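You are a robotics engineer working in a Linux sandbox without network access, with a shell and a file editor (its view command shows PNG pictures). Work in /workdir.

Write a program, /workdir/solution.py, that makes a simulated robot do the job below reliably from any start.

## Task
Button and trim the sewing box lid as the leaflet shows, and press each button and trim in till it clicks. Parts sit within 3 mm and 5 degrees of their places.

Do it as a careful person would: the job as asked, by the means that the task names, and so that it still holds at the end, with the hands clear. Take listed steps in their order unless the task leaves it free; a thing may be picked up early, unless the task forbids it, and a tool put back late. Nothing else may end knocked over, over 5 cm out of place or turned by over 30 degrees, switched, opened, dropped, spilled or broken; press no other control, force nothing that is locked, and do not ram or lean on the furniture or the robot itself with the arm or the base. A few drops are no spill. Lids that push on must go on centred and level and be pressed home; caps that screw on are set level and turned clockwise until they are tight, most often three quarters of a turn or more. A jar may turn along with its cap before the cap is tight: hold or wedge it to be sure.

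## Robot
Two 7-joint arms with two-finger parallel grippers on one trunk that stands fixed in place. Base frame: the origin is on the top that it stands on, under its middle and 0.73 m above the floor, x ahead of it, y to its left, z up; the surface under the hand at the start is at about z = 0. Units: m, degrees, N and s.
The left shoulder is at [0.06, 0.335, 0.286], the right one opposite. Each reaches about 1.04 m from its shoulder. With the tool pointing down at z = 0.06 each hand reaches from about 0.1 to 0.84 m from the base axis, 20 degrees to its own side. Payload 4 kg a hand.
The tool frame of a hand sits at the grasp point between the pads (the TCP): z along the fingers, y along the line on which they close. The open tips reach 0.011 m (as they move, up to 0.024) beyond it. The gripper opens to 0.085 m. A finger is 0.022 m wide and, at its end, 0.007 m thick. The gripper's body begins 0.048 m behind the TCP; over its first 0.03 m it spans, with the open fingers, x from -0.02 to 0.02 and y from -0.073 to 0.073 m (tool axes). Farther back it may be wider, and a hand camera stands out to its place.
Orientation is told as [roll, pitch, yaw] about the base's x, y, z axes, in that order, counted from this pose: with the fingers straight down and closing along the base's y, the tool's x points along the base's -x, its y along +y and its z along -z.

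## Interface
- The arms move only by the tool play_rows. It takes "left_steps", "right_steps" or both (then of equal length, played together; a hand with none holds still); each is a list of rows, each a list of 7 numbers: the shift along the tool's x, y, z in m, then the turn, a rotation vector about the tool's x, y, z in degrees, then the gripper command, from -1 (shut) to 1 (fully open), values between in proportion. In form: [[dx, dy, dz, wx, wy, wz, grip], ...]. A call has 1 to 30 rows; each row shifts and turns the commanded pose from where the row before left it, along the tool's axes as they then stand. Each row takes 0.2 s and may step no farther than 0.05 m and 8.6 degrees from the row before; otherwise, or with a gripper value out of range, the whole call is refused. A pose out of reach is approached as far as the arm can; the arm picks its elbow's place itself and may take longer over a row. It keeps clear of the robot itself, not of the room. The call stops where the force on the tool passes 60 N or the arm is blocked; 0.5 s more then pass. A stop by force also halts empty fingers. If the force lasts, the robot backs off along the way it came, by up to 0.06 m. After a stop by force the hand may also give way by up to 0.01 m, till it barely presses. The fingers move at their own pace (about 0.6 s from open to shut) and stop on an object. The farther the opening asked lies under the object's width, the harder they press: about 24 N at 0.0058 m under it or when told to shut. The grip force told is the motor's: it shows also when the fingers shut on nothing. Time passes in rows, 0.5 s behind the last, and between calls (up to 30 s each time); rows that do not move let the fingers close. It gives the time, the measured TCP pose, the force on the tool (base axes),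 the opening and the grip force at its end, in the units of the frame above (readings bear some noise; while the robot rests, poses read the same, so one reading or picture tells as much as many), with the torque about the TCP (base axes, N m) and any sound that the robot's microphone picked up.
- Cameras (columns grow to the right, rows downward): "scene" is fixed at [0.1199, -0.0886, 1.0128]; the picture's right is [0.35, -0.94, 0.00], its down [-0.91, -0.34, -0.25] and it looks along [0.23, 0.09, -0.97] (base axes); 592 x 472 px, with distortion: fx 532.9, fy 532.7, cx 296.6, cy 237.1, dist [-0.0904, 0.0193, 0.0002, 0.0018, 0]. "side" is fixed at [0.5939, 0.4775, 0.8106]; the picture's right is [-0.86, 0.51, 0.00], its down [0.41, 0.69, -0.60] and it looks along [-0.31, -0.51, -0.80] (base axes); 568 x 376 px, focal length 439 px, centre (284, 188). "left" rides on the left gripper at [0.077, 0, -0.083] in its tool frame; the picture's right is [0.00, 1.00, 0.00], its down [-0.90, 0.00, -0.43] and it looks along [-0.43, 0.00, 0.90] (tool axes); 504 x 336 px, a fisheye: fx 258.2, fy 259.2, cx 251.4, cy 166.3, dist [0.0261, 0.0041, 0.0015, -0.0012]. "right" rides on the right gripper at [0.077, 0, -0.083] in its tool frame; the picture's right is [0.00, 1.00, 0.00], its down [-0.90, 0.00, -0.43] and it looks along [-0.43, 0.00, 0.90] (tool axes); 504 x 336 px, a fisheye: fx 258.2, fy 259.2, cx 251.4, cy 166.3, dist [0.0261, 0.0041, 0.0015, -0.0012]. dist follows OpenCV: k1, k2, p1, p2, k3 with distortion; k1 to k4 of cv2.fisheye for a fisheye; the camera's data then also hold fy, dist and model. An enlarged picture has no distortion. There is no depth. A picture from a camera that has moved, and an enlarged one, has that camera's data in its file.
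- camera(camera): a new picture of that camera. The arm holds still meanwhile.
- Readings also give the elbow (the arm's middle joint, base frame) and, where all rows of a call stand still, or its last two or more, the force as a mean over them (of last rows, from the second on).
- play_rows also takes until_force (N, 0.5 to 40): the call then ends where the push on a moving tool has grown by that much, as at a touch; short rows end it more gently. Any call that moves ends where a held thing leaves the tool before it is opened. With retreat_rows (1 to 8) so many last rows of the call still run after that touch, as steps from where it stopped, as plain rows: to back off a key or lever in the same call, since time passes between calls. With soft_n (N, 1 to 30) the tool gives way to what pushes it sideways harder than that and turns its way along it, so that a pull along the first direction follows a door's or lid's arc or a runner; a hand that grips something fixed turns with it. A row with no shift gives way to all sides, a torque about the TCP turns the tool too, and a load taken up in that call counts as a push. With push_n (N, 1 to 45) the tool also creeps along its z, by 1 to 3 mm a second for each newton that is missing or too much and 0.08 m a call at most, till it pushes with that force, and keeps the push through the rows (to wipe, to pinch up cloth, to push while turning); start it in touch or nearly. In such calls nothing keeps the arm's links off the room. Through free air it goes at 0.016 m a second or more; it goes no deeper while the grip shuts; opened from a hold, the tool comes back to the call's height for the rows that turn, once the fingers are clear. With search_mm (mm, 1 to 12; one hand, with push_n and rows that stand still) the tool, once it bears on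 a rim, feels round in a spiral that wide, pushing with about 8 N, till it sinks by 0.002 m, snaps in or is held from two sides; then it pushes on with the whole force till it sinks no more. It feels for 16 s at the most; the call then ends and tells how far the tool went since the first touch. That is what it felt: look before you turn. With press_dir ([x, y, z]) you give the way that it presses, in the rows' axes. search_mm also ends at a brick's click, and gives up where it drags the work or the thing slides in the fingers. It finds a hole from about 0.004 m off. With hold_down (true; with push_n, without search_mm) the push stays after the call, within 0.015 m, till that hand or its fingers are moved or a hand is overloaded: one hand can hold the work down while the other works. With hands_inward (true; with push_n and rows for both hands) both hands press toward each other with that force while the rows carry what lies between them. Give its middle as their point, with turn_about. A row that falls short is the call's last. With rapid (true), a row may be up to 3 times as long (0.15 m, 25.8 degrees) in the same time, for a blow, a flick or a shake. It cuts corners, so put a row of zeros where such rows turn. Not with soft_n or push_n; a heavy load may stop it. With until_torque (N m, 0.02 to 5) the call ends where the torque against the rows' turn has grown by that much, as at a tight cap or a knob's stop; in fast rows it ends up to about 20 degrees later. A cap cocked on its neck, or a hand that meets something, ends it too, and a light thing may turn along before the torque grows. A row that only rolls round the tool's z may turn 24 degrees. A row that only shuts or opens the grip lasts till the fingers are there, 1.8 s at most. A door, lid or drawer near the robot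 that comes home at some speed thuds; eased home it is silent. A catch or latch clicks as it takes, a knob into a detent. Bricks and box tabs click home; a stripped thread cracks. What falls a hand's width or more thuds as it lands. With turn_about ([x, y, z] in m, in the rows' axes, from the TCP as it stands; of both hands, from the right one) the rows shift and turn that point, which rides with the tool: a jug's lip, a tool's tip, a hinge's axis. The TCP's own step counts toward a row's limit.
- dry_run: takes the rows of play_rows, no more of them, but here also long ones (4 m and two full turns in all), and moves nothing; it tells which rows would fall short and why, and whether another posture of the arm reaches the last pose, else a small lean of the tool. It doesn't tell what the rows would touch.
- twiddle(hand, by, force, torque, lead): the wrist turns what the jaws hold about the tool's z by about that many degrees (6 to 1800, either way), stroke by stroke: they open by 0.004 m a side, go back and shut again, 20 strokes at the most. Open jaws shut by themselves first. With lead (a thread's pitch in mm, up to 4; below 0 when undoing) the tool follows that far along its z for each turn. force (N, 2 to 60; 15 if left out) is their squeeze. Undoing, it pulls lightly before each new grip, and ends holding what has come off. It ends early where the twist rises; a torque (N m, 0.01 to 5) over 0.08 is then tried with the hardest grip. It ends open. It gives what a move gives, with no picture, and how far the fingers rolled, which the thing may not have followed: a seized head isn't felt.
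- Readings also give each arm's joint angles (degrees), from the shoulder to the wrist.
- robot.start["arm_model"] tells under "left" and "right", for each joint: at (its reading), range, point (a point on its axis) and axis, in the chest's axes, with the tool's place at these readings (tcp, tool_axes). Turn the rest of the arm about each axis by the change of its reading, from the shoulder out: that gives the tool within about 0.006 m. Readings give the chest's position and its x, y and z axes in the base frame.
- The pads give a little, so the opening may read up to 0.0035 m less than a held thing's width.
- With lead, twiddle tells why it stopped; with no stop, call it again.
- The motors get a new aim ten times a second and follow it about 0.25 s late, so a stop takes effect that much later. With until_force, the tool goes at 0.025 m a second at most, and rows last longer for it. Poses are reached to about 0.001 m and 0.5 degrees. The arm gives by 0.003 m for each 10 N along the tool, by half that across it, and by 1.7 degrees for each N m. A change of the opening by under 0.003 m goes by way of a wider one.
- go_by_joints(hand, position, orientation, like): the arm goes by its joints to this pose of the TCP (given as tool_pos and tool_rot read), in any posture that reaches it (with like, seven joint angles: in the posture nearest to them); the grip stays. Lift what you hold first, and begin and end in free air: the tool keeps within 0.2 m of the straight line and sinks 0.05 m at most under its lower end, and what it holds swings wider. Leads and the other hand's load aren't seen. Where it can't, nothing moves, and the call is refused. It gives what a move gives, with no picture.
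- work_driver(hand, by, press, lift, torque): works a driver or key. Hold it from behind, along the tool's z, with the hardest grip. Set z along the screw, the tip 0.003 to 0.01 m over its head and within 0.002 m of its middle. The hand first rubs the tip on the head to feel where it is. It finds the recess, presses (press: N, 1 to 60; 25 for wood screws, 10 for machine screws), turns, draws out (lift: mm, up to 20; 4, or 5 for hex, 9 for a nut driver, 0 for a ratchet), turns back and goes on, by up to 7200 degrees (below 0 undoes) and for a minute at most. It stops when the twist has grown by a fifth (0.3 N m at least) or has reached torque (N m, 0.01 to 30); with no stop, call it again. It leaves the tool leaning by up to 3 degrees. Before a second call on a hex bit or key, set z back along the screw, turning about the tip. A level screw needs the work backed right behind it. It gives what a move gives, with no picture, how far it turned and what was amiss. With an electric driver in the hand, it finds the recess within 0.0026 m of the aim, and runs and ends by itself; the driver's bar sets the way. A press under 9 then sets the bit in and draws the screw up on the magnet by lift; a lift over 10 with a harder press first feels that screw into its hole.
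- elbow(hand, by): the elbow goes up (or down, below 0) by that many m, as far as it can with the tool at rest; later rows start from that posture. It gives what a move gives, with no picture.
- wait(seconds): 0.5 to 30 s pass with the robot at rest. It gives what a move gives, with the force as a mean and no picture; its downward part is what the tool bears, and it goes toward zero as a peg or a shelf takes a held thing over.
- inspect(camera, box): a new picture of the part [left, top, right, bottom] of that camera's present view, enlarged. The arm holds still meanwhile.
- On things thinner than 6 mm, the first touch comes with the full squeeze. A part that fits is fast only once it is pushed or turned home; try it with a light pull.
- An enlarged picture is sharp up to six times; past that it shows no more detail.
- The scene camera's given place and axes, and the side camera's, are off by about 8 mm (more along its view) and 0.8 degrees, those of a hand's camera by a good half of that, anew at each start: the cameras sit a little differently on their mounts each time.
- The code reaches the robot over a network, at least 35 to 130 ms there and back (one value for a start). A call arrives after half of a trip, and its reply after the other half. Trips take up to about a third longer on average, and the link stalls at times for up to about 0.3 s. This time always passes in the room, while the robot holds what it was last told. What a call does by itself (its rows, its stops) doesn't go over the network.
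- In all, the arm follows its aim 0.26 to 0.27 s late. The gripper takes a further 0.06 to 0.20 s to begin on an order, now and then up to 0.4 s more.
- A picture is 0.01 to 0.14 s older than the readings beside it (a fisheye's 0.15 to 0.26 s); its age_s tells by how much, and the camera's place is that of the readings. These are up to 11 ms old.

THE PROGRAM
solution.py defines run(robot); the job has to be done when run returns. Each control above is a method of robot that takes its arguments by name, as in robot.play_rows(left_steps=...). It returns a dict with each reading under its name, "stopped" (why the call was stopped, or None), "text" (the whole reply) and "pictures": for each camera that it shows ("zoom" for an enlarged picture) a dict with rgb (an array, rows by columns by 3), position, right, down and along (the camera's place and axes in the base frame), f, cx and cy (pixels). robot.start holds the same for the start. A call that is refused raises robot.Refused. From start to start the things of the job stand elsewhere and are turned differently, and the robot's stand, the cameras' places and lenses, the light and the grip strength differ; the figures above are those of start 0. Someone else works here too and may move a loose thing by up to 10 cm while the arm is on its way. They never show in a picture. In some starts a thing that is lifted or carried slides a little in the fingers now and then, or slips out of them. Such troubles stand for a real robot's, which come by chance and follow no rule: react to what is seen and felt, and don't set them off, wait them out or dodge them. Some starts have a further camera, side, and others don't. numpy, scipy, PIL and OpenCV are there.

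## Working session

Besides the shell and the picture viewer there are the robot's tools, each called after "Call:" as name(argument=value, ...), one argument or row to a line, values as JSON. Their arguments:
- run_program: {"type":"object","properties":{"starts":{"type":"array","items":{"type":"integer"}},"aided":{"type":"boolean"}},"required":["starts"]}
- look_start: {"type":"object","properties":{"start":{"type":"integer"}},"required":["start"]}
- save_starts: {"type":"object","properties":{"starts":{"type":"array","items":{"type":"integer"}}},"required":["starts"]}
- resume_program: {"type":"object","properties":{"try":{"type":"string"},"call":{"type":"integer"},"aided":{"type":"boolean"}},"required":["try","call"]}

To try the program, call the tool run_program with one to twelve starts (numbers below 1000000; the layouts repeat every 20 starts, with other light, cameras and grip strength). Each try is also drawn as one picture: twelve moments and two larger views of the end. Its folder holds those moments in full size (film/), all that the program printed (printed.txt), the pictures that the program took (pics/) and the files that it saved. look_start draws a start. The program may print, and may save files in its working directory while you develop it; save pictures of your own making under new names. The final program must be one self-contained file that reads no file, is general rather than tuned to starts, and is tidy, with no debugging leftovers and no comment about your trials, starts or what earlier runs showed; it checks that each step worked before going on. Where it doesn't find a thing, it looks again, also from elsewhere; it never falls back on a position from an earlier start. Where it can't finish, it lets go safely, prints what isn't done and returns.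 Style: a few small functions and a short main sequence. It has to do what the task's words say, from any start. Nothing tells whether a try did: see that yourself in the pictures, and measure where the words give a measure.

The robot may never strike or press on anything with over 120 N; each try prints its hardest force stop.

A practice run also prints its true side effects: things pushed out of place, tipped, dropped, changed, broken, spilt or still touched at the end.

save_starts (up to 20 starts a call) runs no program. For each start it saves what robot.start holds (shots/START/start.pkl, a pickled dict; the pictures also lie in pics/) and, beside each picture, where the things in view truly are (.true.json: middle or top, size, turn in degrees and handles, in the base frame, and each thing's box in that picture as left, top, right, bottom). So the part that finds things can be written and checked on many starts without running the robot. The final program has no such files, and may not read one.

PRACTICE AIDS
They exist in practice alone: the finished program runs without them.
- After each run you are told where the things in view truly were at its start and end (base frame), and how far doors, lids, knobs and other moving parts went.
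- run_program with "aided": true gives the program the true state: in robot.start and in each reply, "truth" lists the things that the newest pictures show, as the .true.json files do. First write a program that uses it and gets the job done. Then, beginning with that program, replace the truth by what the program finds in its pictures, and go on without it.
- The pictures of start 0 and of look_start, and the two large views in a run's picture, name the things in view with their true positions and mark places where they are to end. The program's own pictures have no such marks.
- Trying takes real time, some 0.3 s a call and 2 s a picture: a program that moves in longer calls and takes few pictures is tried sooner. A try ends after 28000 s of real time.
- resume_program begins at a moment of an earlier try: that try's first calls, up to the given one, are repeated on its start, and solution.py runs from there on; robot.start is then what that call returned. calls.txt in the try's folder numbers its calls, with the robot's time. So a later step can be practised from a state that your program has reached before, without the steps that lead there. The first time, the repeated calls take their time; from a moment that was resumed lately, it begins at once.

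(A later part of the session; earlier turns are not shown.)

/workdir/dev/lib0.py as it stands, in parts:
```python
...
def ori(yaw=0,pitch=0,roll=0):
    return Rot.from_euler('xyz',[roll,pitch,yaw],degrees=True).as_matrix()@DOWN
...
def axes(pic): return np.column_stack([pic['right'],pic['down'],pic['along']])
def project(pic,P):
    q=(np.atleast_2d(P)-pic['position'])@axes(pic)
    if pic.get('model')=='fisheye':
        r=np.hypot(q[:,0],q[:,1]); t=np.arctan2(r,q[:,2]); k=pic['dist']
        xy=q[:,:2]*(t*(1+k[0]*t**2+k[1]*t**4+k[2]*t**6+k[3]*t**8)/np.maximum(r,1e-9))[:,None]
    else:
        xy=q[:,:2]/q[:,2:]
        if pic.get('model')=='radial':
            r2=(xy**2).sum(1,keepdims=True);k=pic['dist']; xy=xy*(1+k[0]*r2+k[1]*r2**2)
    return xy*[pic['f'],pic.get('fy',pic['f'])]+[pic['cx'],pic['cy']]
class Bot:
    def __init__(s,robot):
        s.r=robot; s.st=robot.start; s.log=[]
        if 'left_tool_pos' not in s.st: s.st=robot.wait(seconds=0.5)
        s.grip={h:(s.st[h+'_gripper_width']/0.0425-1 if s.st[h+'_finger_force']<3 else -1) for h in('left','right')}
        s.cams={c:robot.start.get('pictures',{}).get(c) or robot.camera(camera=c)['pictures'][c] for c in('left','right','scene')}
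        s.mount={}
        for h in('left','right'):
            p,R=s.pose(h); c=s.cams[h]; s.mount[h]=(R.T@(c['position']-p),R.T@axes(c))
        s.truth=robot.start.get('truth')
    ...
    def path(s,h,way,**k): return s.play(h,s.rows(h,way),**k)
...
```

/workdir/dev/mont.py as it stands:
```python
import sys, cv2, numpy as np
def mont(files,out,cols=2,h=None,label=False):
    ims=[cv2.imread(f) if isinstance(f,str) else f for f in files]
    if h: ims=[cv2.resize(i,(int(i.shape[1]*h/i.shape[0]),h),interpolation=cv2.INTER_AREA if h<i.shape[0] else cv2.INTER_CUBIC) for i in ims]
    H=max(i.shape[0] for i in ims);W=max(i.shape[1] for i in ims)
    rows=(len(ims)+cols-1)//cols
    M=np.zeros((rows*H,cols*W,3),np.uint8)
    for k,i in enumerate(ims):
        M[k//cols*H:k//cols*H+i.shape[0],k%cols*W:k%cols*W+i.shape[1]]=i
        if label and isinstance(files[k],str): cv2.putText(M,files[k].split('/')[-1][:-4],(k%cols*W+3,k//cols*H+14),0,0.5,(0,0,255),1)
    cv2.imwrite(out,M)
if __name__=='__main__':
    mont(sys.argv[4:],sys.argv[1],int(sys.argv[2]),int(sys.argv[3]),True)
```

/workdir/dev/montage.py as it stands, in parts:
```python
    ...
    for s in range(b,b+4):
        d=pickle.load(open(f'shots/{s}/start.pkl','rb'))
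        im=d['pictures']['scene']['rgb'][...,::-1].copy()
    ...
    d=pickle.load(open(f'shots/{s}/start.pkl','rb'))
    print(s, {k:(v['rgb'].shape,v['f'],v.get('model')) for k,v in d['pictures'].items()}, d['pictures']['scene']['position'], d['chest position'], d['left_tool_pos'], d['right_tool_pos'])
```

Call:
run_program(
  starts=[4],
  aided=true,
)

```text
start 4: the program ran to its end; ended at 179 s after 130 calls; force stops 0; side effects: none; picture: runs/006_start4/film.png
truly, at the start (base frame, m): tufted sewing box lid middle [0.353, -0.13, 0.019], turned -92.0 degrees; cream covered button middle [0.098, 0.001, 0.014], turned 163.0 degrees; yellow covered button middle [0.518, 0.153, 0.014], turned -106.0 degrees; cream covered button middle [0.162, 0.135, 0.014], turned -42.0 degrees; cream covered button middle [0.118, -0.079, 0.014], turned -108.0 degrees; yellow covered button middle [0.361, 0.163, 0.014], turned 174.0 degrees; cream covered button middle [0.491, -0.038, 0.014], turned 17.0 degrees; yellow covered button middle [0.445, 0.173, 0.014], turned -117.0 degrees; yellow covered button middle [0.221, 0.022, 0.014], turned -27.0 degrees; long nailhead trim middle [0.388, -0.299, 0.017], turned -2.0 degrees; long nailhead trim middle [0.386, -0.379, 0.017], turned -2.0 degrees; short nailhead trim middle [0.387, -0.339, 0.017], turned -92.0 degrees; short nailhead trim middle [0.385, -0.419, 0.017], turned -92.0 degrees; tufted lid leaflet middle [0.625, -0.14, 0.133], turned -90.0 degrees; trim rest middle [0.387, -0.359, 0.008], turned -92.0 degrees; blue remnant middle [0.31, -0.56, 0.013], its own corners [[0.208, -0.478, 0.005], [0.234, -0.64, 0.001], [0.364, -0.65, 0.001], [0.371, -0.481, 0.001]], 38% lying open
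truly, at the end (base frame, m): tufted sewing box lid middle [0.353, -0.13, 0.019], turned -92.0 degrees; cream covered button middle [0.098, 0.001, 0.014], turned 163.0 degrees; yellow covered button middle [0.518, 0.153, 0.014], turned -106.0 degrees; cream covered button middle [0.162, 0.135, 0.014], turned -42.0 degrees; cream covered button middle [0.118, -0.079, 0.014], turned -108.0 degrees; yellow covered button middle [0.361, 0.163, 0.014], turned 174.0 degrees; cream covered button middle [0.491, -0.038, 0.014], turned 17.0 degrees; yellow covered button middle [0.445, 0.173, 0.014], turned -117.0 degrees; yellow covered button middle [0.354, -0.095, 0.028], turned -27.0 degrees; long nailhead trim middle [0.27, -0.128, 0.027], turned 88.0 degrees; long nailhead trim middle [0.386, -0.379, 0.017], turned -2.0 degrees; short nailhead trim middle [0.387, -0.339, 0.017], turned -92.0 degrees; short nailhead trim middle [0.385, -0.419, 0.017], turned -92.0 degrees; button block middle [0.356, 0.085, 0.01], turned -90.0 degrees; trim rest middle [0.387, -0.359, 0.008], turned -92.0 degrees; side stretcher middle [0.443, 0.33, 0.012], turned -90.0 degrees
ould fall short: row 8 (row 8: the arm would meet the robot's body; short by 0.026 m and 0.0 degrees; no clear posture reaches the last pose from here; it does with the tool turned by [-15.0, 0.0, 0.0] degrees about the
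[0.076, 0.049] 180 every row is in reach
[0.076, 0.049] 200 every row is in reach
[0.076, 0.049] 230 every row is in reach
[0.076, 0.049] 270 left hand would fall short: row 9 (row 9: the arm would meet the robot's body; short by 0.02 m and 0.0 degrees; no clear posture reaches the last pose from here; it does with the tool turned by [0.0, 30.0, 0.0] degrees about the b
jgo left 4.3 [-0.1 -0.2 -0.3] [ 63  21   0 119   0  40  27] [-3  0 -4  1  2  0 -1] 
[0.221 0.022 0.   ]
 53.7 [221.6  21.2  38.8] F [-0.2, 0.6, 0.3] w 0.0216 
jgo left 2.2 [ 0.4  0.4 -0.5] [56 38  0 86  0 56 34] [-2  0 -2  1  2 -1 -1] 
['70.0:0/1', '68.5:-0/1', '66.2:0/0', '64.2:0/1', '63.0:-0/0', '61.9:-0/1', '60.9:1/1', '58.9:-0/2', '57.9:-1/1', '56.7:0/0', '54.5:-1/1', '53.5:1/1', '52.8:3/1']
 80.8 [355.2 -96.1  52.9] F [0.2, 0.8, 2.7] w 0.0255 
{'name': 'yellow covered button', 'centre': [0.354, -0.095, 0.028], 'size': [0.022, 0.022, 0.027], 'yaw': -27.0, 'tilt': 0, 'foot_top_z': [0.014, 0.041]} [0.354, -0.13, 0.019]
['69.7:-0/1', '68.2:-0/1', '67.4:0/1', '66.3:0/0', '65.1:-0/0', '65.0:2/1 snap', '65.0:5/1', '65.0:5/2', '65.0:9/4', '65.0:11/6']
jgo left 4.2 [-0.1  0.9  0. ] [-11   3   0 100   0  78 101] [4 0 6 0 0 0 2] 
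jgo right 6.7 [-0.3  0.1  0.1] [  6  19   0 123   0  39  -8] [-1  0  0  0  0  0  2] 
trim 115.4 [ 388.  -298.8   41.5] F [-0.2, -0.3, 0.5] w 0.014 
jgo right 3.4 [-0.3  0.4 -0.5] [ 45  12   0 127   0  41  43] [-2  0 -2  1  0  0  0] 
['62.7:-2/1', '62.0:-1/0', '60.4:-1/1', '58.9:2/2', '57.6:1/3', '55.6:2/6', '54.0:1/5', '52.5:2/4', '51.3:3/2 snap', '51.3:6/3', '51.3:12/2', '51.3:17/3', '51.3:19/0', '50.5:24/2', '50.0:26/1']
 143.5 [ 269.  -128.7   50.5] F [-1.7, 0.3, 1.5] w 0.0196 
{'name': 'long nailhead trim', 'centre': [0.27, -0.128, 0.027], 'size': [0.248, 0.014, 0.019], 'yaw': 88.0, 'tilt': 0, 'foot_top_z': [0.017, 0.036]} [0.353, -0.13, 0.019]
['61.1:-0/1', '60.0:-1/0', '59.9:4/1', '59.9:4/1', '59.9:6/3', '59.9:9/3', '59.9:13/3', '59.8:18/2', '59.8:21/3']
['66.3:-1/0', '65.9:0/1', '65.9:-1/0', '64.9:-0/0', '64.0:-0/1', '64.0:0/0', '63.0:1/1', '61.9:-0/0', '60.8:-0/0', '59.9:1/1', '59.9:0/0', '59.8:6/1']
{'name': 'long nailhead trim', 'centre': [0.27, -0.128, 0.027], 'size': [0.248, 0.014, 0.019], 'yaw': 88.0, 'tilt': 0, 'foot_top_z': [0.017, 0.036]}
```

```bash
cd /workdir; d=$(ls -d runs/* | tail -1); echo $d; head -n -14 $d/printed.txt ; python3 dev/mont.py dev/a.png 3 336 $(ls $d/pics/*.png | tail -n +6 | head -4) $(ls $d/pics/*zoom.png)
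```

```text
runs/006_start4
{'left': array([-0.0005,  0.0007,  0.0007]), 'right': array([-0.0001,  0.    , -0.0009])}
jgo right 5.9 [ 0.1  0.2 -0.4] [-11   2   0 103   0  76 161] [11  0 13  0  0  0  2] 
jgo right 3.4 [ 0.   0.1 -0.1] [-20   4   0  98   0  78 110] [ 6  0  7  0 -1  0  2] 
jgo left 2.6 [0.  0.1 0.8] [ 35  14   0  86   0  80 145] [-3  0 -4  0  1  0  0] 
jgo left 3.1 [ 0.  -0.3  0.3] [ 70  28   0  76  25  69 102] [-1  0 -1  1  1  0  0] 
jgo left 13.5 [-0.1 -0.5  0.4] [  16    5    0  131  -17   21 -151] [ 3  0  4  0 -2  0  3] 
jgo left 4.8 [-0.4  0.   0. ] [ 72  19   0 117   0  44 -72] [-1 -1 -1  1  1  0 -1] 
jgo left 3.0 [ 0.   0.1 -0.5] [ 79  26   0 105   0  49 -29] [-2  0 -2  1  1  0 -1] 
[0.098, 0.001] 180 every row is in reach
[0.098, 0.001] 90 left hand would fall short: row 7 (row 7: the arm would meet the robot's body; short by 0.023 m and 0.0 degrees; no clear posture reaches the last pose from here; it does with the tool turned by [0.0, 30.0, 0.0] degrees about the 
[0.098, 0.001] 0 left hand would fall short: row 8 (row 8: the arm would meet the robot's body; short by 0.026 m and 0.0 degrees; no clear posture reaches the last pose from here; it does with the tool turned by [-15.0, 0.0, 0.0] degrees about the
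[0.076, 0.049] 180 every row is in reach
[0.076, 0.049] 200 every row is in reach
[0.076, 0.049] 230 every row is in reach
[0.076, 0.049] 270 left hand would fall short: row 9 (row 9: the arm would meet the robot's body; short by 0.02 m and 0.0 degrees; no clear posture reaches the last pose from here; it does with the tool turned by [0.0, 30.0, 0.0] degrees about the b
jgo left 4.3 [-0.1 -0.2 -0.3] [ 63  21   0 119   0  40  27] [-3  0 -4  1  2  0 -1] 
[0.221 0.022 0.   ]
 53.7 [221.6  21.2  38.8] F [-0.2, 0.6, 0.3] w 0.0216 
jgo left 2.2 [ 0.4  0.4 -0.5] [56 38  0 86  0 56 34] [-2  0 -2  1  2 -1 -1] 
```

View /workdir/dev/a.png

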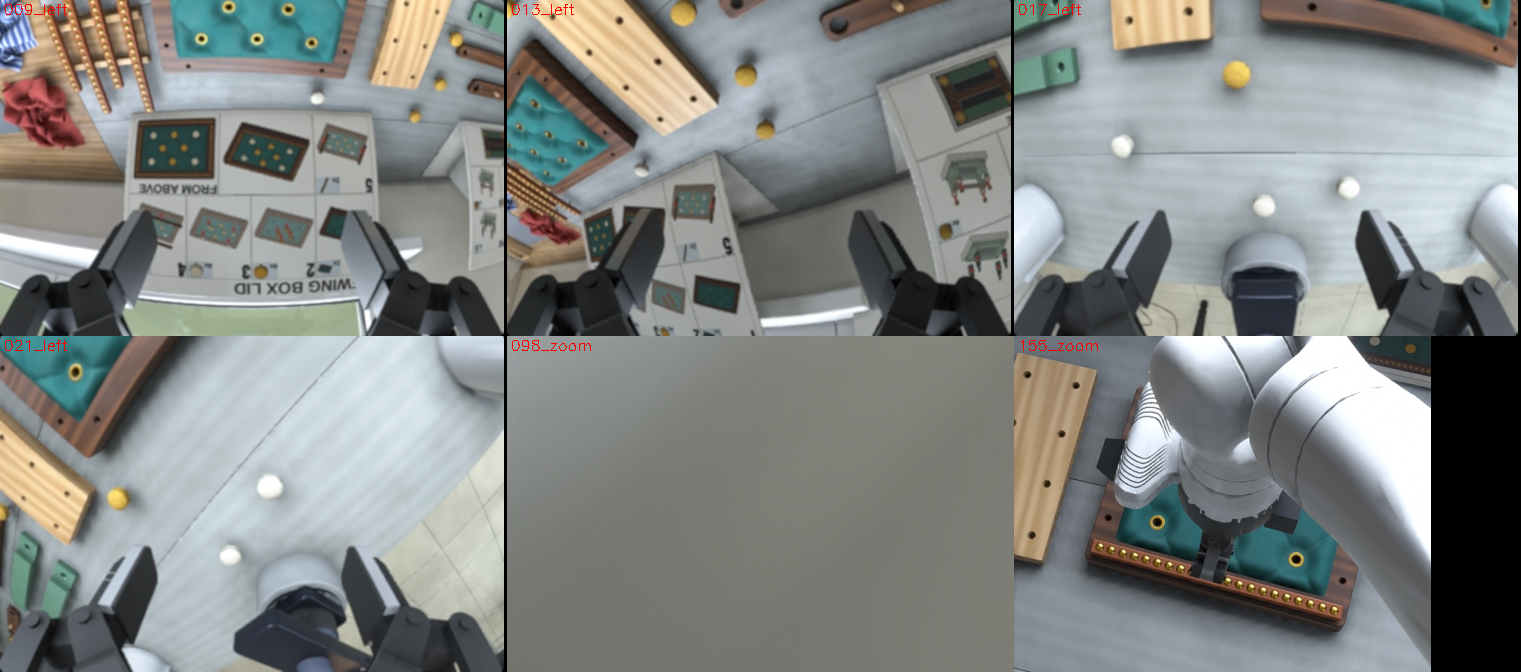

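```bash
cd /workdir
cat > dev/meas.py <<'E'
import sys; sys.path.insert(0,'dev')
from lib0 import *
from mont import mont
out=[]
def grid(p,ax,sc=1.5):
    st=p['state'];r=st['right_tool_rot'];R=ori(r[2],r[1],r[0]);t=np.array(st['right_tool_pos'])
    A=axes(p);B=A@Rot.from_rotvec([0.2757,0.1943,-0.0157],degrees=True).as_matrix();p=dict(p,position=p['position']+A@[0.00075,0.0023,0.01146],right=B[:,0],down=B[:,1],along=B[:,2])
    u,v=np.meshgrid(np.arange(-120,120,0.5),np.arange(-220,40,0.5)); P=np.zeros(u.shape+(3,));P[...,ax]=u/1000;P[...,2]=v/1000
    q=project(p,P.reshape(-1,3)@R.T+t).reshape(u.shape+(2,)).astype(np.float32)
    im=cv2.remap((255*(p['rgb'][...,::-1]/255)**0.6).astype(np.uint8),q,None,cv2.INTER_LINEAR)
    for k in range(-120,120,20): cv2.line(im,((k+120)*2,0),((k+120)*2,520),(0,200,0) if k else (0,0,255)); cv2.putText(im,str(k),((k+120)*2,12),0,0.35,(0,0,255))
    for k in range(-220,40,20): cv2.line(im,(0,(k+220)*2),(480,(k+220)*2),(0,200,0) if k else (0,0,255)); cv2.putText(im,str(k),(0,(k+220)*2),0,0.35,(0,0,255))
    return im
L=pickle.load(open('runs/005_start0/log.pkl','rb')); out.append(grid(L[0],0))
L=[p for p in pickle.load(open('runs/003_start0/log.pkl','rb')) if p['tag']=='hand']; out+= [grid(L[4],1),grid(L[6],1)]
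def box(im,p,lo,hi,sc,col=(0,0,255)):
    c=np.array([[x,y,z] for x in(lo[0],hi[0]) for y in(lo[1],hi[1]) for z in(lo[2],hi[2])]); u=(project(p,c)*sc).astype(int)
    for i in range(8):
        for k in(1,2,4):
            if i&k: cv2.line(im,tuple(u[i]),tuple(u[i^k]),col)
for s,c in ((7,'scene'),(9,'scene'),(0,'side')):
    p=pickle.load(open(f'shots/{s}/start.pkl','rb'))['pictures'][c]; im=cv2.resize(p['rgb'][...,::-1],None,fx=3,fy=3,interpolation=cv2.INTER_CUBIC)
    box(im,p,[-0.06,-0.027,0.1],[0.085,0.027,0.115],3); box(im,p,[-0.05,-0.05,0],[0.05,0.05,0.04],3,(0,255,0)); box(im,p,[-0.02,-0.02,0.115],[0.02,0.02,0.4],3,(255,0,0))
    u=(project(p,[0,0,0.12])[0]*3).astype(int); x=min(u[0]-240,im.shape[1]-480);y=max(0,u[1]-260); out.append(im[y:y+520,x:x+480])
mont(out,'dev/a.png',3)
p=pickle.load(open('shots/7/start.pkl','rb'))['pictures']['scene']
def ray(p,u):
    from scipy.optimize import least_squares
    r=least_squares(lambda x:project(p,p['position']+axes(p)@[x[0],x[1],1])[0]-u,[0,0]); return axes(p)@[*r.x,1]
for u in ((1209,1262),(987,1170),(1043,1338),(1088,1025),(917,895)):
    d=ray(p,(np.array(u)-[888,708])/1.5); y=0.12 if u[1]>1100 else -0.3; print(p['position']+d*(y-p['position'][1])/d[1])
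E
python3 dev/meas.py
```

```text
[0.536  0.12   0.0069]
[0.6815 0.12   0.2603]
[0.7128 0.12   0.0046]
[ 0.5451 -0.3     0.0077]
[ 0.6812 -0.3     0.2632]
```

View /workdir/dev/a.png

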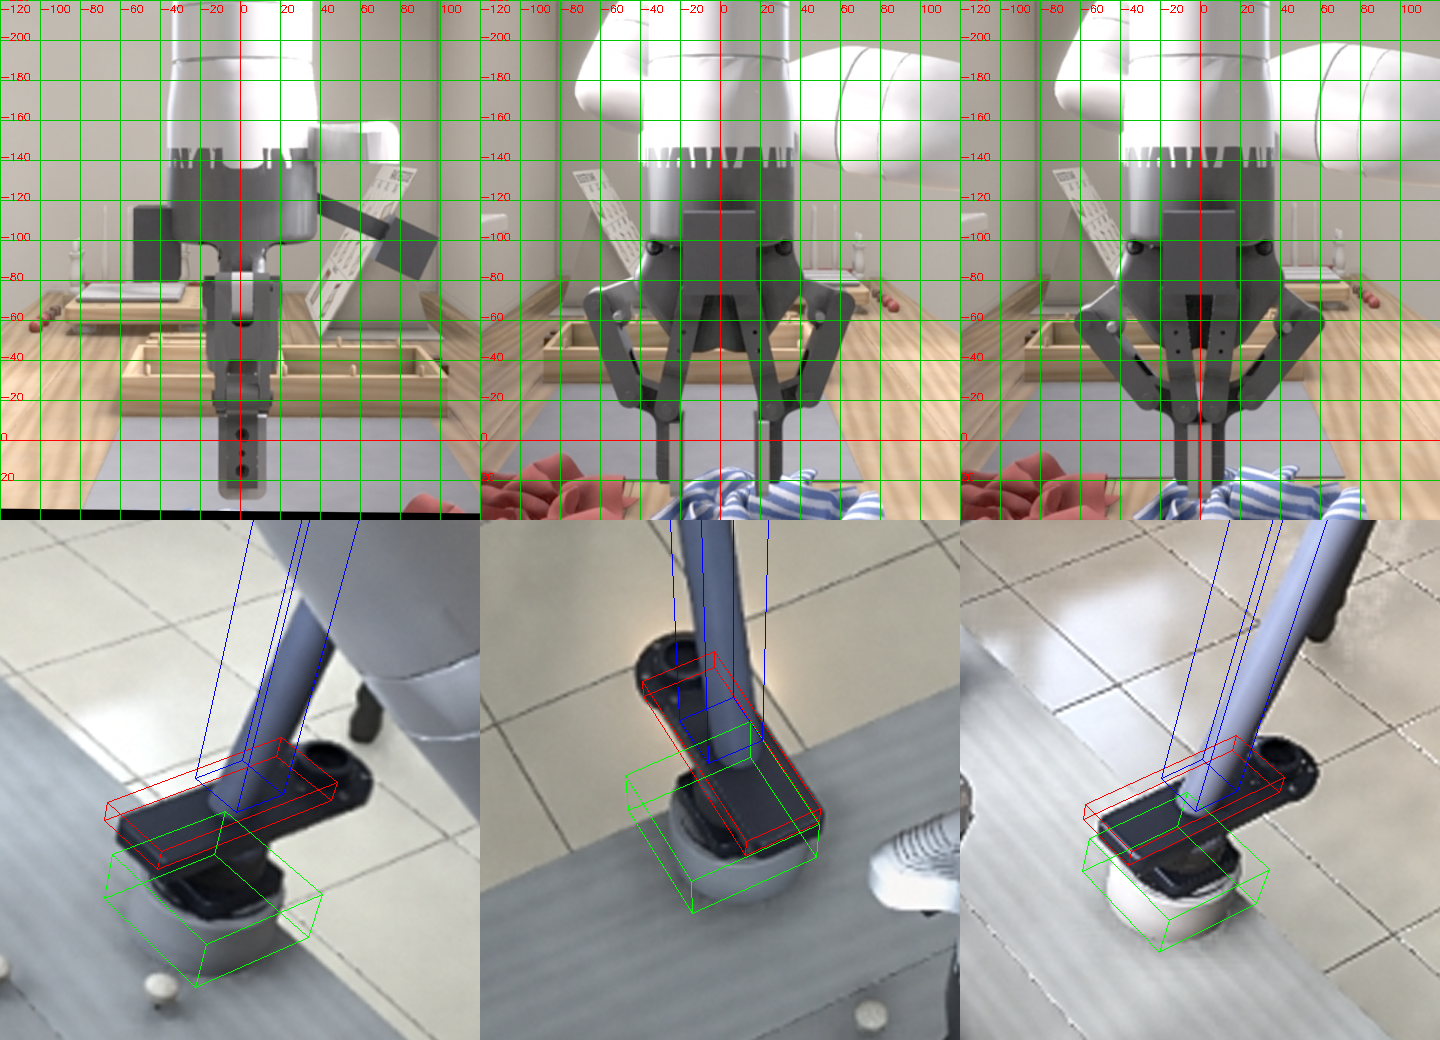

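```bash
cd /workdir; mkdir -p src
cat > src/a_geometry.py <<'E'
"""Buttons and trims the sewing box lid in the leaflet's order.

Poses are 4 x 4 matrices in the base frame. A part's frame sits in the middle
of its underside, with z along its pins and, for a trim, x along its length.
"""
import itertools
from dataclasses import dataclass

import cv2
import numpy as np
from numpy.linalg import inv, norm
from scipy import ndimage
from scipy.optimize import least_squares
from scipy.spatial import ConvexHull
from scipy.spatial.transform import Rotation

MM = 0.001
X, Y, Z = np.eye(3)
DOWN = np.diag([-1.0, 1.0, -1.0, 1.0])


class Setback(Exception):
    """A step did not work; the job goes on from a fresh look."""


# ---------------------------------------------------------------- geometry

def unit(v):
    return v / np.maximum(norm(v, axis=-1, keepdims=True), 1e-12)


def angle(a, b):
    return np.degrees(np.arccos(np.clip(unit(a) @ unit(b), -1, 1)))


def shift(v):
    pose = np.eye(4)
    pose[:len(v), 3] = v
    return pose


def turn(degrees):
    """The rotation by a rotation vector in degrees."""
    pose = np.eye(4)
    pose[:3, :3] = cv2.Rodrigues(np.radians(degrees))[0]
    return pose


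def swing(a, b):
    """The shortest rotation that takes direction a to b."""
    return turn(unit(np.cross(a, b)) * angle(a, b))


def rotvec(pose):
    return Rotation.from_matrix(pose[:3, :3]).as_rotvec(degrees=True)


def flat(x, y, yaw):
    return shift([x, y]) @ turn(Z * yaw)


def apply(pose, points):
    return points @ pose[:3, :3].T + pose[:3, 3]


def heading(degrees):
    return turn(Z * degrees)[:3, 0]


def grid(xs, ys, zs):
    """All combinations of coordinates given in mm, as points in m."""
    return np.array(list(itertools.product(xs, ys, zs)), float) * MM


def rings(profile, count):
    """Points on circles about z, each given as (radius, z) in mm."""
    around = np.linspace(0, 2 * np.pi, count, endpoint=False)
    return np.array([(r * np.cos(a), r * np.sin(a), z) for r, z in profile for a in around]) * MM


def solid(points):
    return np.unique(ConvexHull(points).equations.round(6), axis=0)


def clearance(points, solids):
    """How far the nearest of the points keeps from the convex solids."""
    return min((points @ s[:, :3].T + s[:, 3]).max(1).min() for s in solids)


E
cat > src/c_picture.py <<'E'
# ---------------------------------------------------------------- cameras

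class Picture:
    """A picture and the pose of its camera, corrected by the mount's error."""

    def __init__(self, data, correction=np.eye(4)):
        self.rgb = data["rgb"]
        self.told = shift(data["position"])
        self.told[:3, :3] = np.column_stack([data["right"], data["down"], data["along"]])
        self.pose = self.told @ correction
        self.focal = np.array([data["f"], data.get("fy", data["f"])])
        self.centre = np.array([data["cx"], data["cy"]]) - 0.5
        self.model, self.dist = data.get("model"), data.get("dist")

    @property
    def eye(self):
        return self.pose[:3, 3]

    def project(self, points):
        q = (points - self.eye) @ self.pose[:3, :3]
        xy = q[..., :2] / np.maximum(q[..., 2:], 1e-3)
        r = np.maximum(norm(xy, axis=-1, keepdims=True), 1e-9)
        if self.model:
            t = np.arctan(r) if self.model == "fisheye" else r
            xy = xy * t / r * (1 + self.dist[0] * t ** 2 + self.dist[1] * t ** 4)
        return xy * self.focal + self.centre

    def rays(self, pixels):
        """Viewing directions of the pixels of an enlarged picture."""
        xy = (pixels - self.centre) / self.focal
        return unit(xy @ self.pose[:3, :2].T + self.pose[:3, 2])

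    def at_height(self, points, z):
        """Where the lines of sight through the points meet the level z."""
        sight = points - self.eye
        return self.eye + sight * (z - self.eye[2]) / sight[..., 2:]

    def sample(self, image, points):
        """The image at a 2-D array of points; zero outside the picture."""
        return cv2.remap(image, self.project(points).astype(np.float32), None, cv2.INTER_LINEAR)


class Camera:
    def __init__(self, robot, name):
        self.robot, self.name = robot, name
        self.lens = Picture(robot.camera(camera=name)["pictures"][name])
        self.correction = np.eye(4)

    def zoom(self, point, radius):
        """An enlarged picture of what lies within radius of the point."""
        sight = point - self.lens.eye
        rim = apply(shift(point) @ swing(Z, sight + 1e-6 * X), rings([(radius / MM, 0)], 16))
        pixels = np.clip(self.lens.project(rim), 0, self.lens.rgb.shape[1::-1])
        if np.ptp(pixels, axis=0).min() < 12:
            raise Setback(f"the {self.name} camera does not see that place")
        box = [int(v) for v in (*pixels.min(0), *pixels.max(0))]
        return Picture(self.robot.inspect(camera=self.name, box=box)["pictures"]["zoom"], self.correction)


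E
cat > src/f_arm.py <<'E'
# ---------------------------------------------------------------- arms

SHOULDER = np.array([0.06, 0.335, 0.286])
UPPER_ARM, FOREARM, WRIST = 0.4208, 0.3143, 0.3095
FULL_OPENING = 85 * MM
TIP = 24 * MM  # how far the fingertips reach beyond the TCP
CRUISE = 0.33  # a height at which the hand clears the leaflets
HAND_BODY = np.vstack([
    grid([-20, 0, 20], [-68, -45, 45, 68], [-55, -76]),
    grid([-55, -40], [-16, 0, 16], [-78, -98, -117]),
    grid([66], [-16, 16], [-90]), grid([89], [-16, 0, 16], [-80]), grid([99], [-16, 0, 16], [-102]),
    grid([50, 80], [-45, 0, 45], [-138, -160]),
    rings([(39, z) for z in range(-98, -220, -30)] + [(48, z) for z in range(-240, -350, -35)], 12)])
TRUNK = [solid(rings([(50, 0), (50, 60)], 12)),
         solid(grid([-120, 80], [-29, 29], [82, 108])),
         solid(np.vstack([grid([-20, 20], [-20, 20], [60]), grid([-140, -80], [-20, 20], [700])])),
         *(solid(rings([(55, 0), (55, 340)], 12) + SHOULDER * [1, side, 0]) for side in (1, -1))]


def finger_points(opening):
    half = opening / MM / 2
    one = np.vstack([grid(np.linspace(-11, 11, 5), [half, half + 7], [24, 20]),
                     grid([-11, 0, 11], [half, half + 7], [14, 7, 0, -7]),
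                     grid([-8, 0, 8], [half + 13], [17, 5, -7]),
                     grid([-17, 0, 17], [half, half + 15, half + 31], [-16, -30])])
    return np.vstack([one, one * [1, -1, 1]])


class Arm:
    """One arm with its gripper and camera."""

    def __init__(self, robot, name, obstacles):
        self.robot, self.name, self.obstacles = robot, name, obstacles
        self.mirror = np.diag([1.0, 1.0 if name == "left" else -1.0, 1.0, 1.0])
        self.opening = FULL_OPENING
        self.load = np.empty((0, 3))
        self.sounds = ""
        self.rest()
        self.camera = Camera(robot, name)
        self.mount = inv(self.pose) @ self.camera.lens.told

    def read(self, reply):
        name = self.name
        self.pose = shift(reply[f"{name}_tool_pos"])
        self.pose[:3, :3] = Rotation.from_euler("xyz", reply[f"{name}_tool_rot"], degrees=True).as_matrix()
        self.pose = self.pose @ DOWN
        self.joints = np.array(reply[f"{name}_joint angles"])
        self.force = np.array(reply[f"{name}_ft_force"])
        self.width = reply[f"{name}_gripper_width"]
        self.sounds += str(reply.get("heard", ""))
        return reply["stopped"]

    def rest(self):
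        self.read(self.robot.wait(seconds=0.5))

    def posture(self, pose):
        """Joint angles for the pose with the elbow up, or None if out of reach."""
        pose = self.mirror @ pose @ self.mirror
        wrist = apply(pose, -WRIST * Z) - SHOULDER
        span = norm(wrist)
        if not 0.27 < span < 0.715:
            return None
        azimuth = np.degrees(np.arctan2(wrist[1], wrist[0]))
        lift = np.degrees(np.arccos((UPPER_ARM ** 2 + span ** 2 - FOREARM ** 2) / (2 * UPPER_ARM * span)))
        bend = np.degrees(np.arccos((span ** 2 - UPPER_ARM ** 2 - FOREARM ** 2) / (2 * UPPER_ARM * FOREARM)))
        lean = angle(wrist, Z) - lift
        hand = (turn(Z * azimuth) @ turn(Y * (lean + bend))).T @ pose
        roll = (np.degrees(np.arctan2(hand[1, 2], hand[0, 2])) + 180) % 360 - 180
        if abs(roll) > 125:
            roll -= 180 * np.sign(roll)
        hand = turn(-Z * roll) @ hand
        pitch = np.degrees(np.arctan2(hand[0, 2], hand[2, 2]))
        spin = np.degrees(np.arctan2(-hand[1, 0], -hand[1, 1]))
        if abs(azimuth) > 110 or abs(pitch) > 110 or abs(spin) > 165:
            return None
        return np.array([-azimuth, lean, 0, bend, roll, pitch, spin])

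    def pose_at(self, joints):
        a, b, c, d, e, f, g = joints
        chain = (shift(SHOULDER) @ turn(-Z * a) @ turn(Y * b) @ turn(Z * c) @ shift(UPPER_ARM * Z) @ turn(Y * d)
                 @ turn(Z * e) @ shift(FOREARM * Z) @ turn(Y * f) @ turn(Z * (g - 180)) @ shift(WRIST * Z))
        return self.mirror @ chain @ self.mirror

    def effort(self, pose):
        """Degrees that the busiest joint turns on the way to the pose."""
        joints = self.posture(pose)
        return np.inf if joints is None else np.abs(joints - self.joints).max()

    def room(self, pose):
        """Free space round the hand and its load, above all that lies on the table."""
        points = apply(pose, np.vstack([HAND_BODY, finger_points(self.width), self.load]))
        return min(clearance(points, self.obstacles), points[:, 2].min() - 45 * MM)

    def is_clear(self, start, goal):
        ends = min(self.room(self.pose_at(start)), self.room(self.pose_at(goal)), 25 * MM)
        return all(self.room(self.pose_at(q)) > ends - 4 * MM for q in np.linspace(start, goal, 25))

    def by_joints(self, pose):
        joints = self.posture(pose)
        if joints is None:
            raise Setback("out of reach")
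        angles = Rotation.from_matrix((pose @ DOWN)[:3, :3]).as_euler("xyz", degrees=True)
        try:
            stopped = self.read(self.robot.go_by_joints(
                hand=self.name, position=pose[:3, 3].tolist(), orientation=angles.tolist(), like=joints.tolist()))
        except self.robot.Refused as refusal:
            stopped = str(refusal)
        if stopped:
            raise Setback(stopped)

    def travel(self, pose):
        """Goes to the pose through free air, by way of higher places if need be."""
        def detours(end):
            inward = X * (np.clip(end[0, 3], 0.22, 0.42) - end[0, 3])
            steps = (0.05 * Z, 0.05 * Z + inward, (CRUISE - end[2, 3]) * Z)
            return [[]] + [[shift(step) @ end] for step in steps]

        routes = [a + b + [pose] for a in detours(self.pose) for b in detours(pose)]
        for route in sorted(routes, key=len):
            postures = [self.joints] + [self.posture(p) for p in route]
            if all(q is not None for q in postures) and all(map(self.is_clear, postures, postures[1:])):
                for stop in route:
                    self.by_joints(stop)
                return
        raise Setback("no free way")

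    def park(self):
        joints = np.array([-40, 5, 0, 100, 0, 75, np.clip(self.joints[6], -60, 60)])
        if np.abs(joints - self.joints).max() > 20:
            self.travel(self.pose_at(joints))

    def play(self, steps, **options):
        grip = float(np.clip(2 * self.opening / FULL_OPENING - 1, -1, 1))
        rows = [[*map(float, step), grip] for step in steps]
        return self.read(self.robot.play_rows(**{f"{self.name}_steps": rows}, **options))

    def line(self, pose, step=20 * MM, **options):
        """Moves straight to the pose; returns why it stopped early, if it did."""
        change = inv(self.pose) @ pose
        way, spin = change[:3, 3], rotvec(change)
        count = int(min(max(norm(way) / step, norm(spin) / 6), 27)) + 1
        steps = [[*apply(turn(-spin * i / count), way / count), *(spin / count)] for i in range(count)]
        return self.play(steps + [[0] * 6] * 2, **options)

    def settle(self, pose, **options):
        """Moves straight to the pose and corrects what the arm misses."""
        for _ in range(4):
            stopped = self.line(pose, **options)
            if stopped or norm((self.pose - pose)[:3, 3]) < 0.7 * MM:
                return stopped
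        return None

    def jaws(self, opening):
        self.opening = opening
        self.play([[0] * 6])

    def zoom(self, point, radius):
        self.camera.lens.pose = self.pose @ self.mount @ self.camera.correction
        return self.camera.zoom(point, radius)

    def viewpoints(self, point, radius, direction, distance, yaws=range(0, 360, 15)):
        """Poses, as upright as can be, from which the camera sees the point past the fingers."""
        spread = min(np.degrees(np.arctan(radius / distance)), 23)
        for yaw in yaws:
            upright = turn(Z * yaw) @ DOWN
            x, y, z = sight = apply(upright.T, -direction)
            ahead = np.clip(np.degrees(np.arctan2(-x, z)), spread - 10.5, 35.5 - spread)
            aside = np.clip(np.degrees(np.arcsin(y)), spread - 40, 40 - spread)
            attitude = upright @ swing(apply(turn(-Y * ahead) @ turn(-X * aside), Z), sight)
            pose = shift(point + direction * distance) @ attitude @ shift(-self.mount[:3, 3])
            if self.posture(pose) is not None and self.room(pose) > 25 * MM:
                yield pose

    def look(self, point, radius, direction=Z, distances=(0.3, 0.36, 0.42), **options):
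        """A picture of the point from the given direction, or None if the arm can't get there."""
        for distance in distances:
            for pose in sorted(self.viewpoints(point, radius, direction, distance, **options), key=self.effort)[:3]:
                try:
                    self.travel(pose)
                except Setback:
                    continue
                self.rest()
                return self.zoom(point, radius)
        return None


def slant(azimuth, degrees):
    """The direction that leans by so many degrees from straight up toward the azimuth."""
    return unit(Z + heading(azimuth) * np.tan(np.radians(degrees)))


E
cat > dev/rec.py <<'E'


# ---- development recorder
import pickle, time, sys
LOG=[]
class Rec:
    def __init__(s,r): s._r=r; s.start=r.start; s.Refused=r.Refused; s.tag=''; s.truth=r.start.get('truth'); s.last=r.start; s.n=0
    def __getattr__(s,name):
        def f(**k):
            s.n+=1
            try: out=getattr(s._r,name)(**k)
            except s.Refused as e:
                print('   REFUSED',s.n,name,str(e)[:150]); raise
            if 'time_s' in out: s.last=out
            if out.get('truth'): s.truth=out['truth']
            for key,p in (out.get('pictures') or {}).items():
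                fr=sys._getframe(1); stack=[]
                while fr and len(stack)<7: stack.append(fr.f_code.co_name); fr=fr.f_back
                d=dict(p); d['png']=cv2.imencode('.png',d.pop('rgb'))[1]
                d.update(cam=k['camera'],tag=s.tag,call=s.n,stack=stack,truth=out.get('truth'),state={a:b for a,b in s.last.items() if a not in('pictures','truth','text','arm_model')}); LOG.append(d)
            return out
        return f
def run(robot):
    r=Rec(robot)
    try: main(r)
    finally: pickle.dump(LOG,open('log.pkl','wb'))
E
cat > dev/e5.py <<'E'
def main(r):
    T={}
    def learn():
        for t in r.truth or []:
            if 'centre' in t: T[(t['name'],tuple(np.round(t['centre'][:2],2)))]=t
    learn()
    def all_(n): return [t for t in T.values() if n in t['name']]
    lid=np.array(all_('box lid')[0]['centre']); lid[2]=0.027
    obs=list(TRUNK)+[solid(np.vstack([grid([525,725],[-500,900],[0]),grid([675],[-500,900],[267])]))]
    L,R=Arm(r,'left',obs),Arm(r,'right',obs)
    for a in (L,R):
        a.line(shift([0,0,max(0,0.33-a.pose[2,3])])@a.pose,0.03); a.park()
    sc=Camera(r,'scene'); learn(); r.tag='scene'
    for x in (0.2,0.48):
        for y in (0.3,0.0,-0.3):
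            sc.zoom(np.array([x,lid[1]+y,0.02]),0.2); learn()
    for a,sg in ((R,-1),(L,1)):
        r.tag='cal'
        for az,deg,d,yaw in ((0,0,0.36,0),(90,18,0.27,0),(200,18,0.33,90),(270,18,0.27,180),(90,15,0.36,180)):
            p=a.look(lid,0.16,slant(az*sg,deg),(d,d+0.05),yaws=[sg*yaw,sg*yaw+15,sg*yaw-15]); learn()
            if p is None: print('no cal view',a.name,az)
        if a is R:
            ts=all_('nailhead'); odd=[t for t in ts if t['centre'][2]<0.016]
            for t in odd[:2]+[t for t in ts if t not in odd][-1:]:
                c=np.array(t['centre']); az=t['yaw']+(90 if 'long' in t['name'] else 0); rad=max(t['size'])/2+0.02
                r.tag=('trim',t)
                for dr in (Z,slant(az,30),slant(az+180,30)):
                    if a.look(c,rad if dr is not Z else 0.145,dr,(0.32,0.38,0.44)) is None: print('no trim view',c,dr)
            R.park()
    bs=all_('covered'); odd=[t for t in bs if t['tilt'] or t['centre'][2]>0.015]
    cream=sorted([t for t in bs if 'cream' in t['name'] and t not in odd],key=lambda t:abs(t['centre'][0]-0.37))
    yel=sorted([t for t in bs if 'yellow' in t['name'] and t not in odd],key=lambda t:abs(t['centre'][0]-0.37))
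    for t in odd+cream+yel[:1]:
        c=np.array(t['centre']); a,o=(L,R) if norm(c[:2]-SHOULDER[:2])>0.29 else (R,L)
        o.park(); r.tag=('wide',t)
        if a.look(c,0.13,Z) is None: print('no wide',c); continue
        r.tag=('btn',t); a.zoom(c,0.035); n=0
        for az in (180,300,60,240,120):
            if a.look(c,0.035,slant(az,32),(0.24,0.3,0.38)) is None: print('no view',c,az)
            else: n+=1
            if n==3: break
    print('time',r.last['time_s'],time.process_time())
E
cat src/a_geometry.py src/c_picture.py src/f_arm.py dev/rec.py dev/e5.py > solution.py; python3 -c "
import solution as S, numpy as np, pickle
class R:
    st=pickle.load(open('shots/0/start.pkl','rb'))
    def wait(s,**k): return s.st
    def camera(s,**k): return s.st
for h in('left','right'):
    a=S.Arm(R(),h,S.TRUNK); print((a.pose_at(a.joints)-a.pose).round(3)[:3]); p=S.turn(np.array([10,20,-10.]))@a.pose; q=a.posture(p); print(q, np.abs(a.pose_at(q)-p).max())
    print(len(list(a.viewpoints(np.array([.35,-.1,0]),0.03,S.slant(30,32),0.3))))
"
```

```text
[[ 0.    -0.001 -0.001  0.007]
 [-0.001 -0.     0.001  0.004]
 [ 0.001  0.001  0.    -0.003]]
[ 33.35734417  62.20924569   0.          37.0517628   -0.67392017
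 103.06083244 156.74856674] 2.7755575615628914e-16
21
[[-0.     0.001 -0.     0.015]
 [ 0.001 -0.     0.    -0.004]
 [ 0.     0.    -0.    -0.008]]
Traceback (most recent call last):
  File "<string>", line 8, in <module>
    a=S.Arm(R(),h,S.TRUNK); print((a.pose_at(a.joints)-a.pose).round(3)[:3]); p=S.turn(np.array([10,20,-10.]))@a.pose; q=a.posture(p); print(q, np.abs(a.pose_at(q)-p).max())
                                                                                                                                                       ~~~~~~~~~^^^
  File "/workdir/solution.py", line 227, in pose_at
    a, b, c, d, e, f, g = joints
    ^^^^^^^^^^^^^^^^^^^
TypeError: cannot unpack non-iterable NoneType object
```

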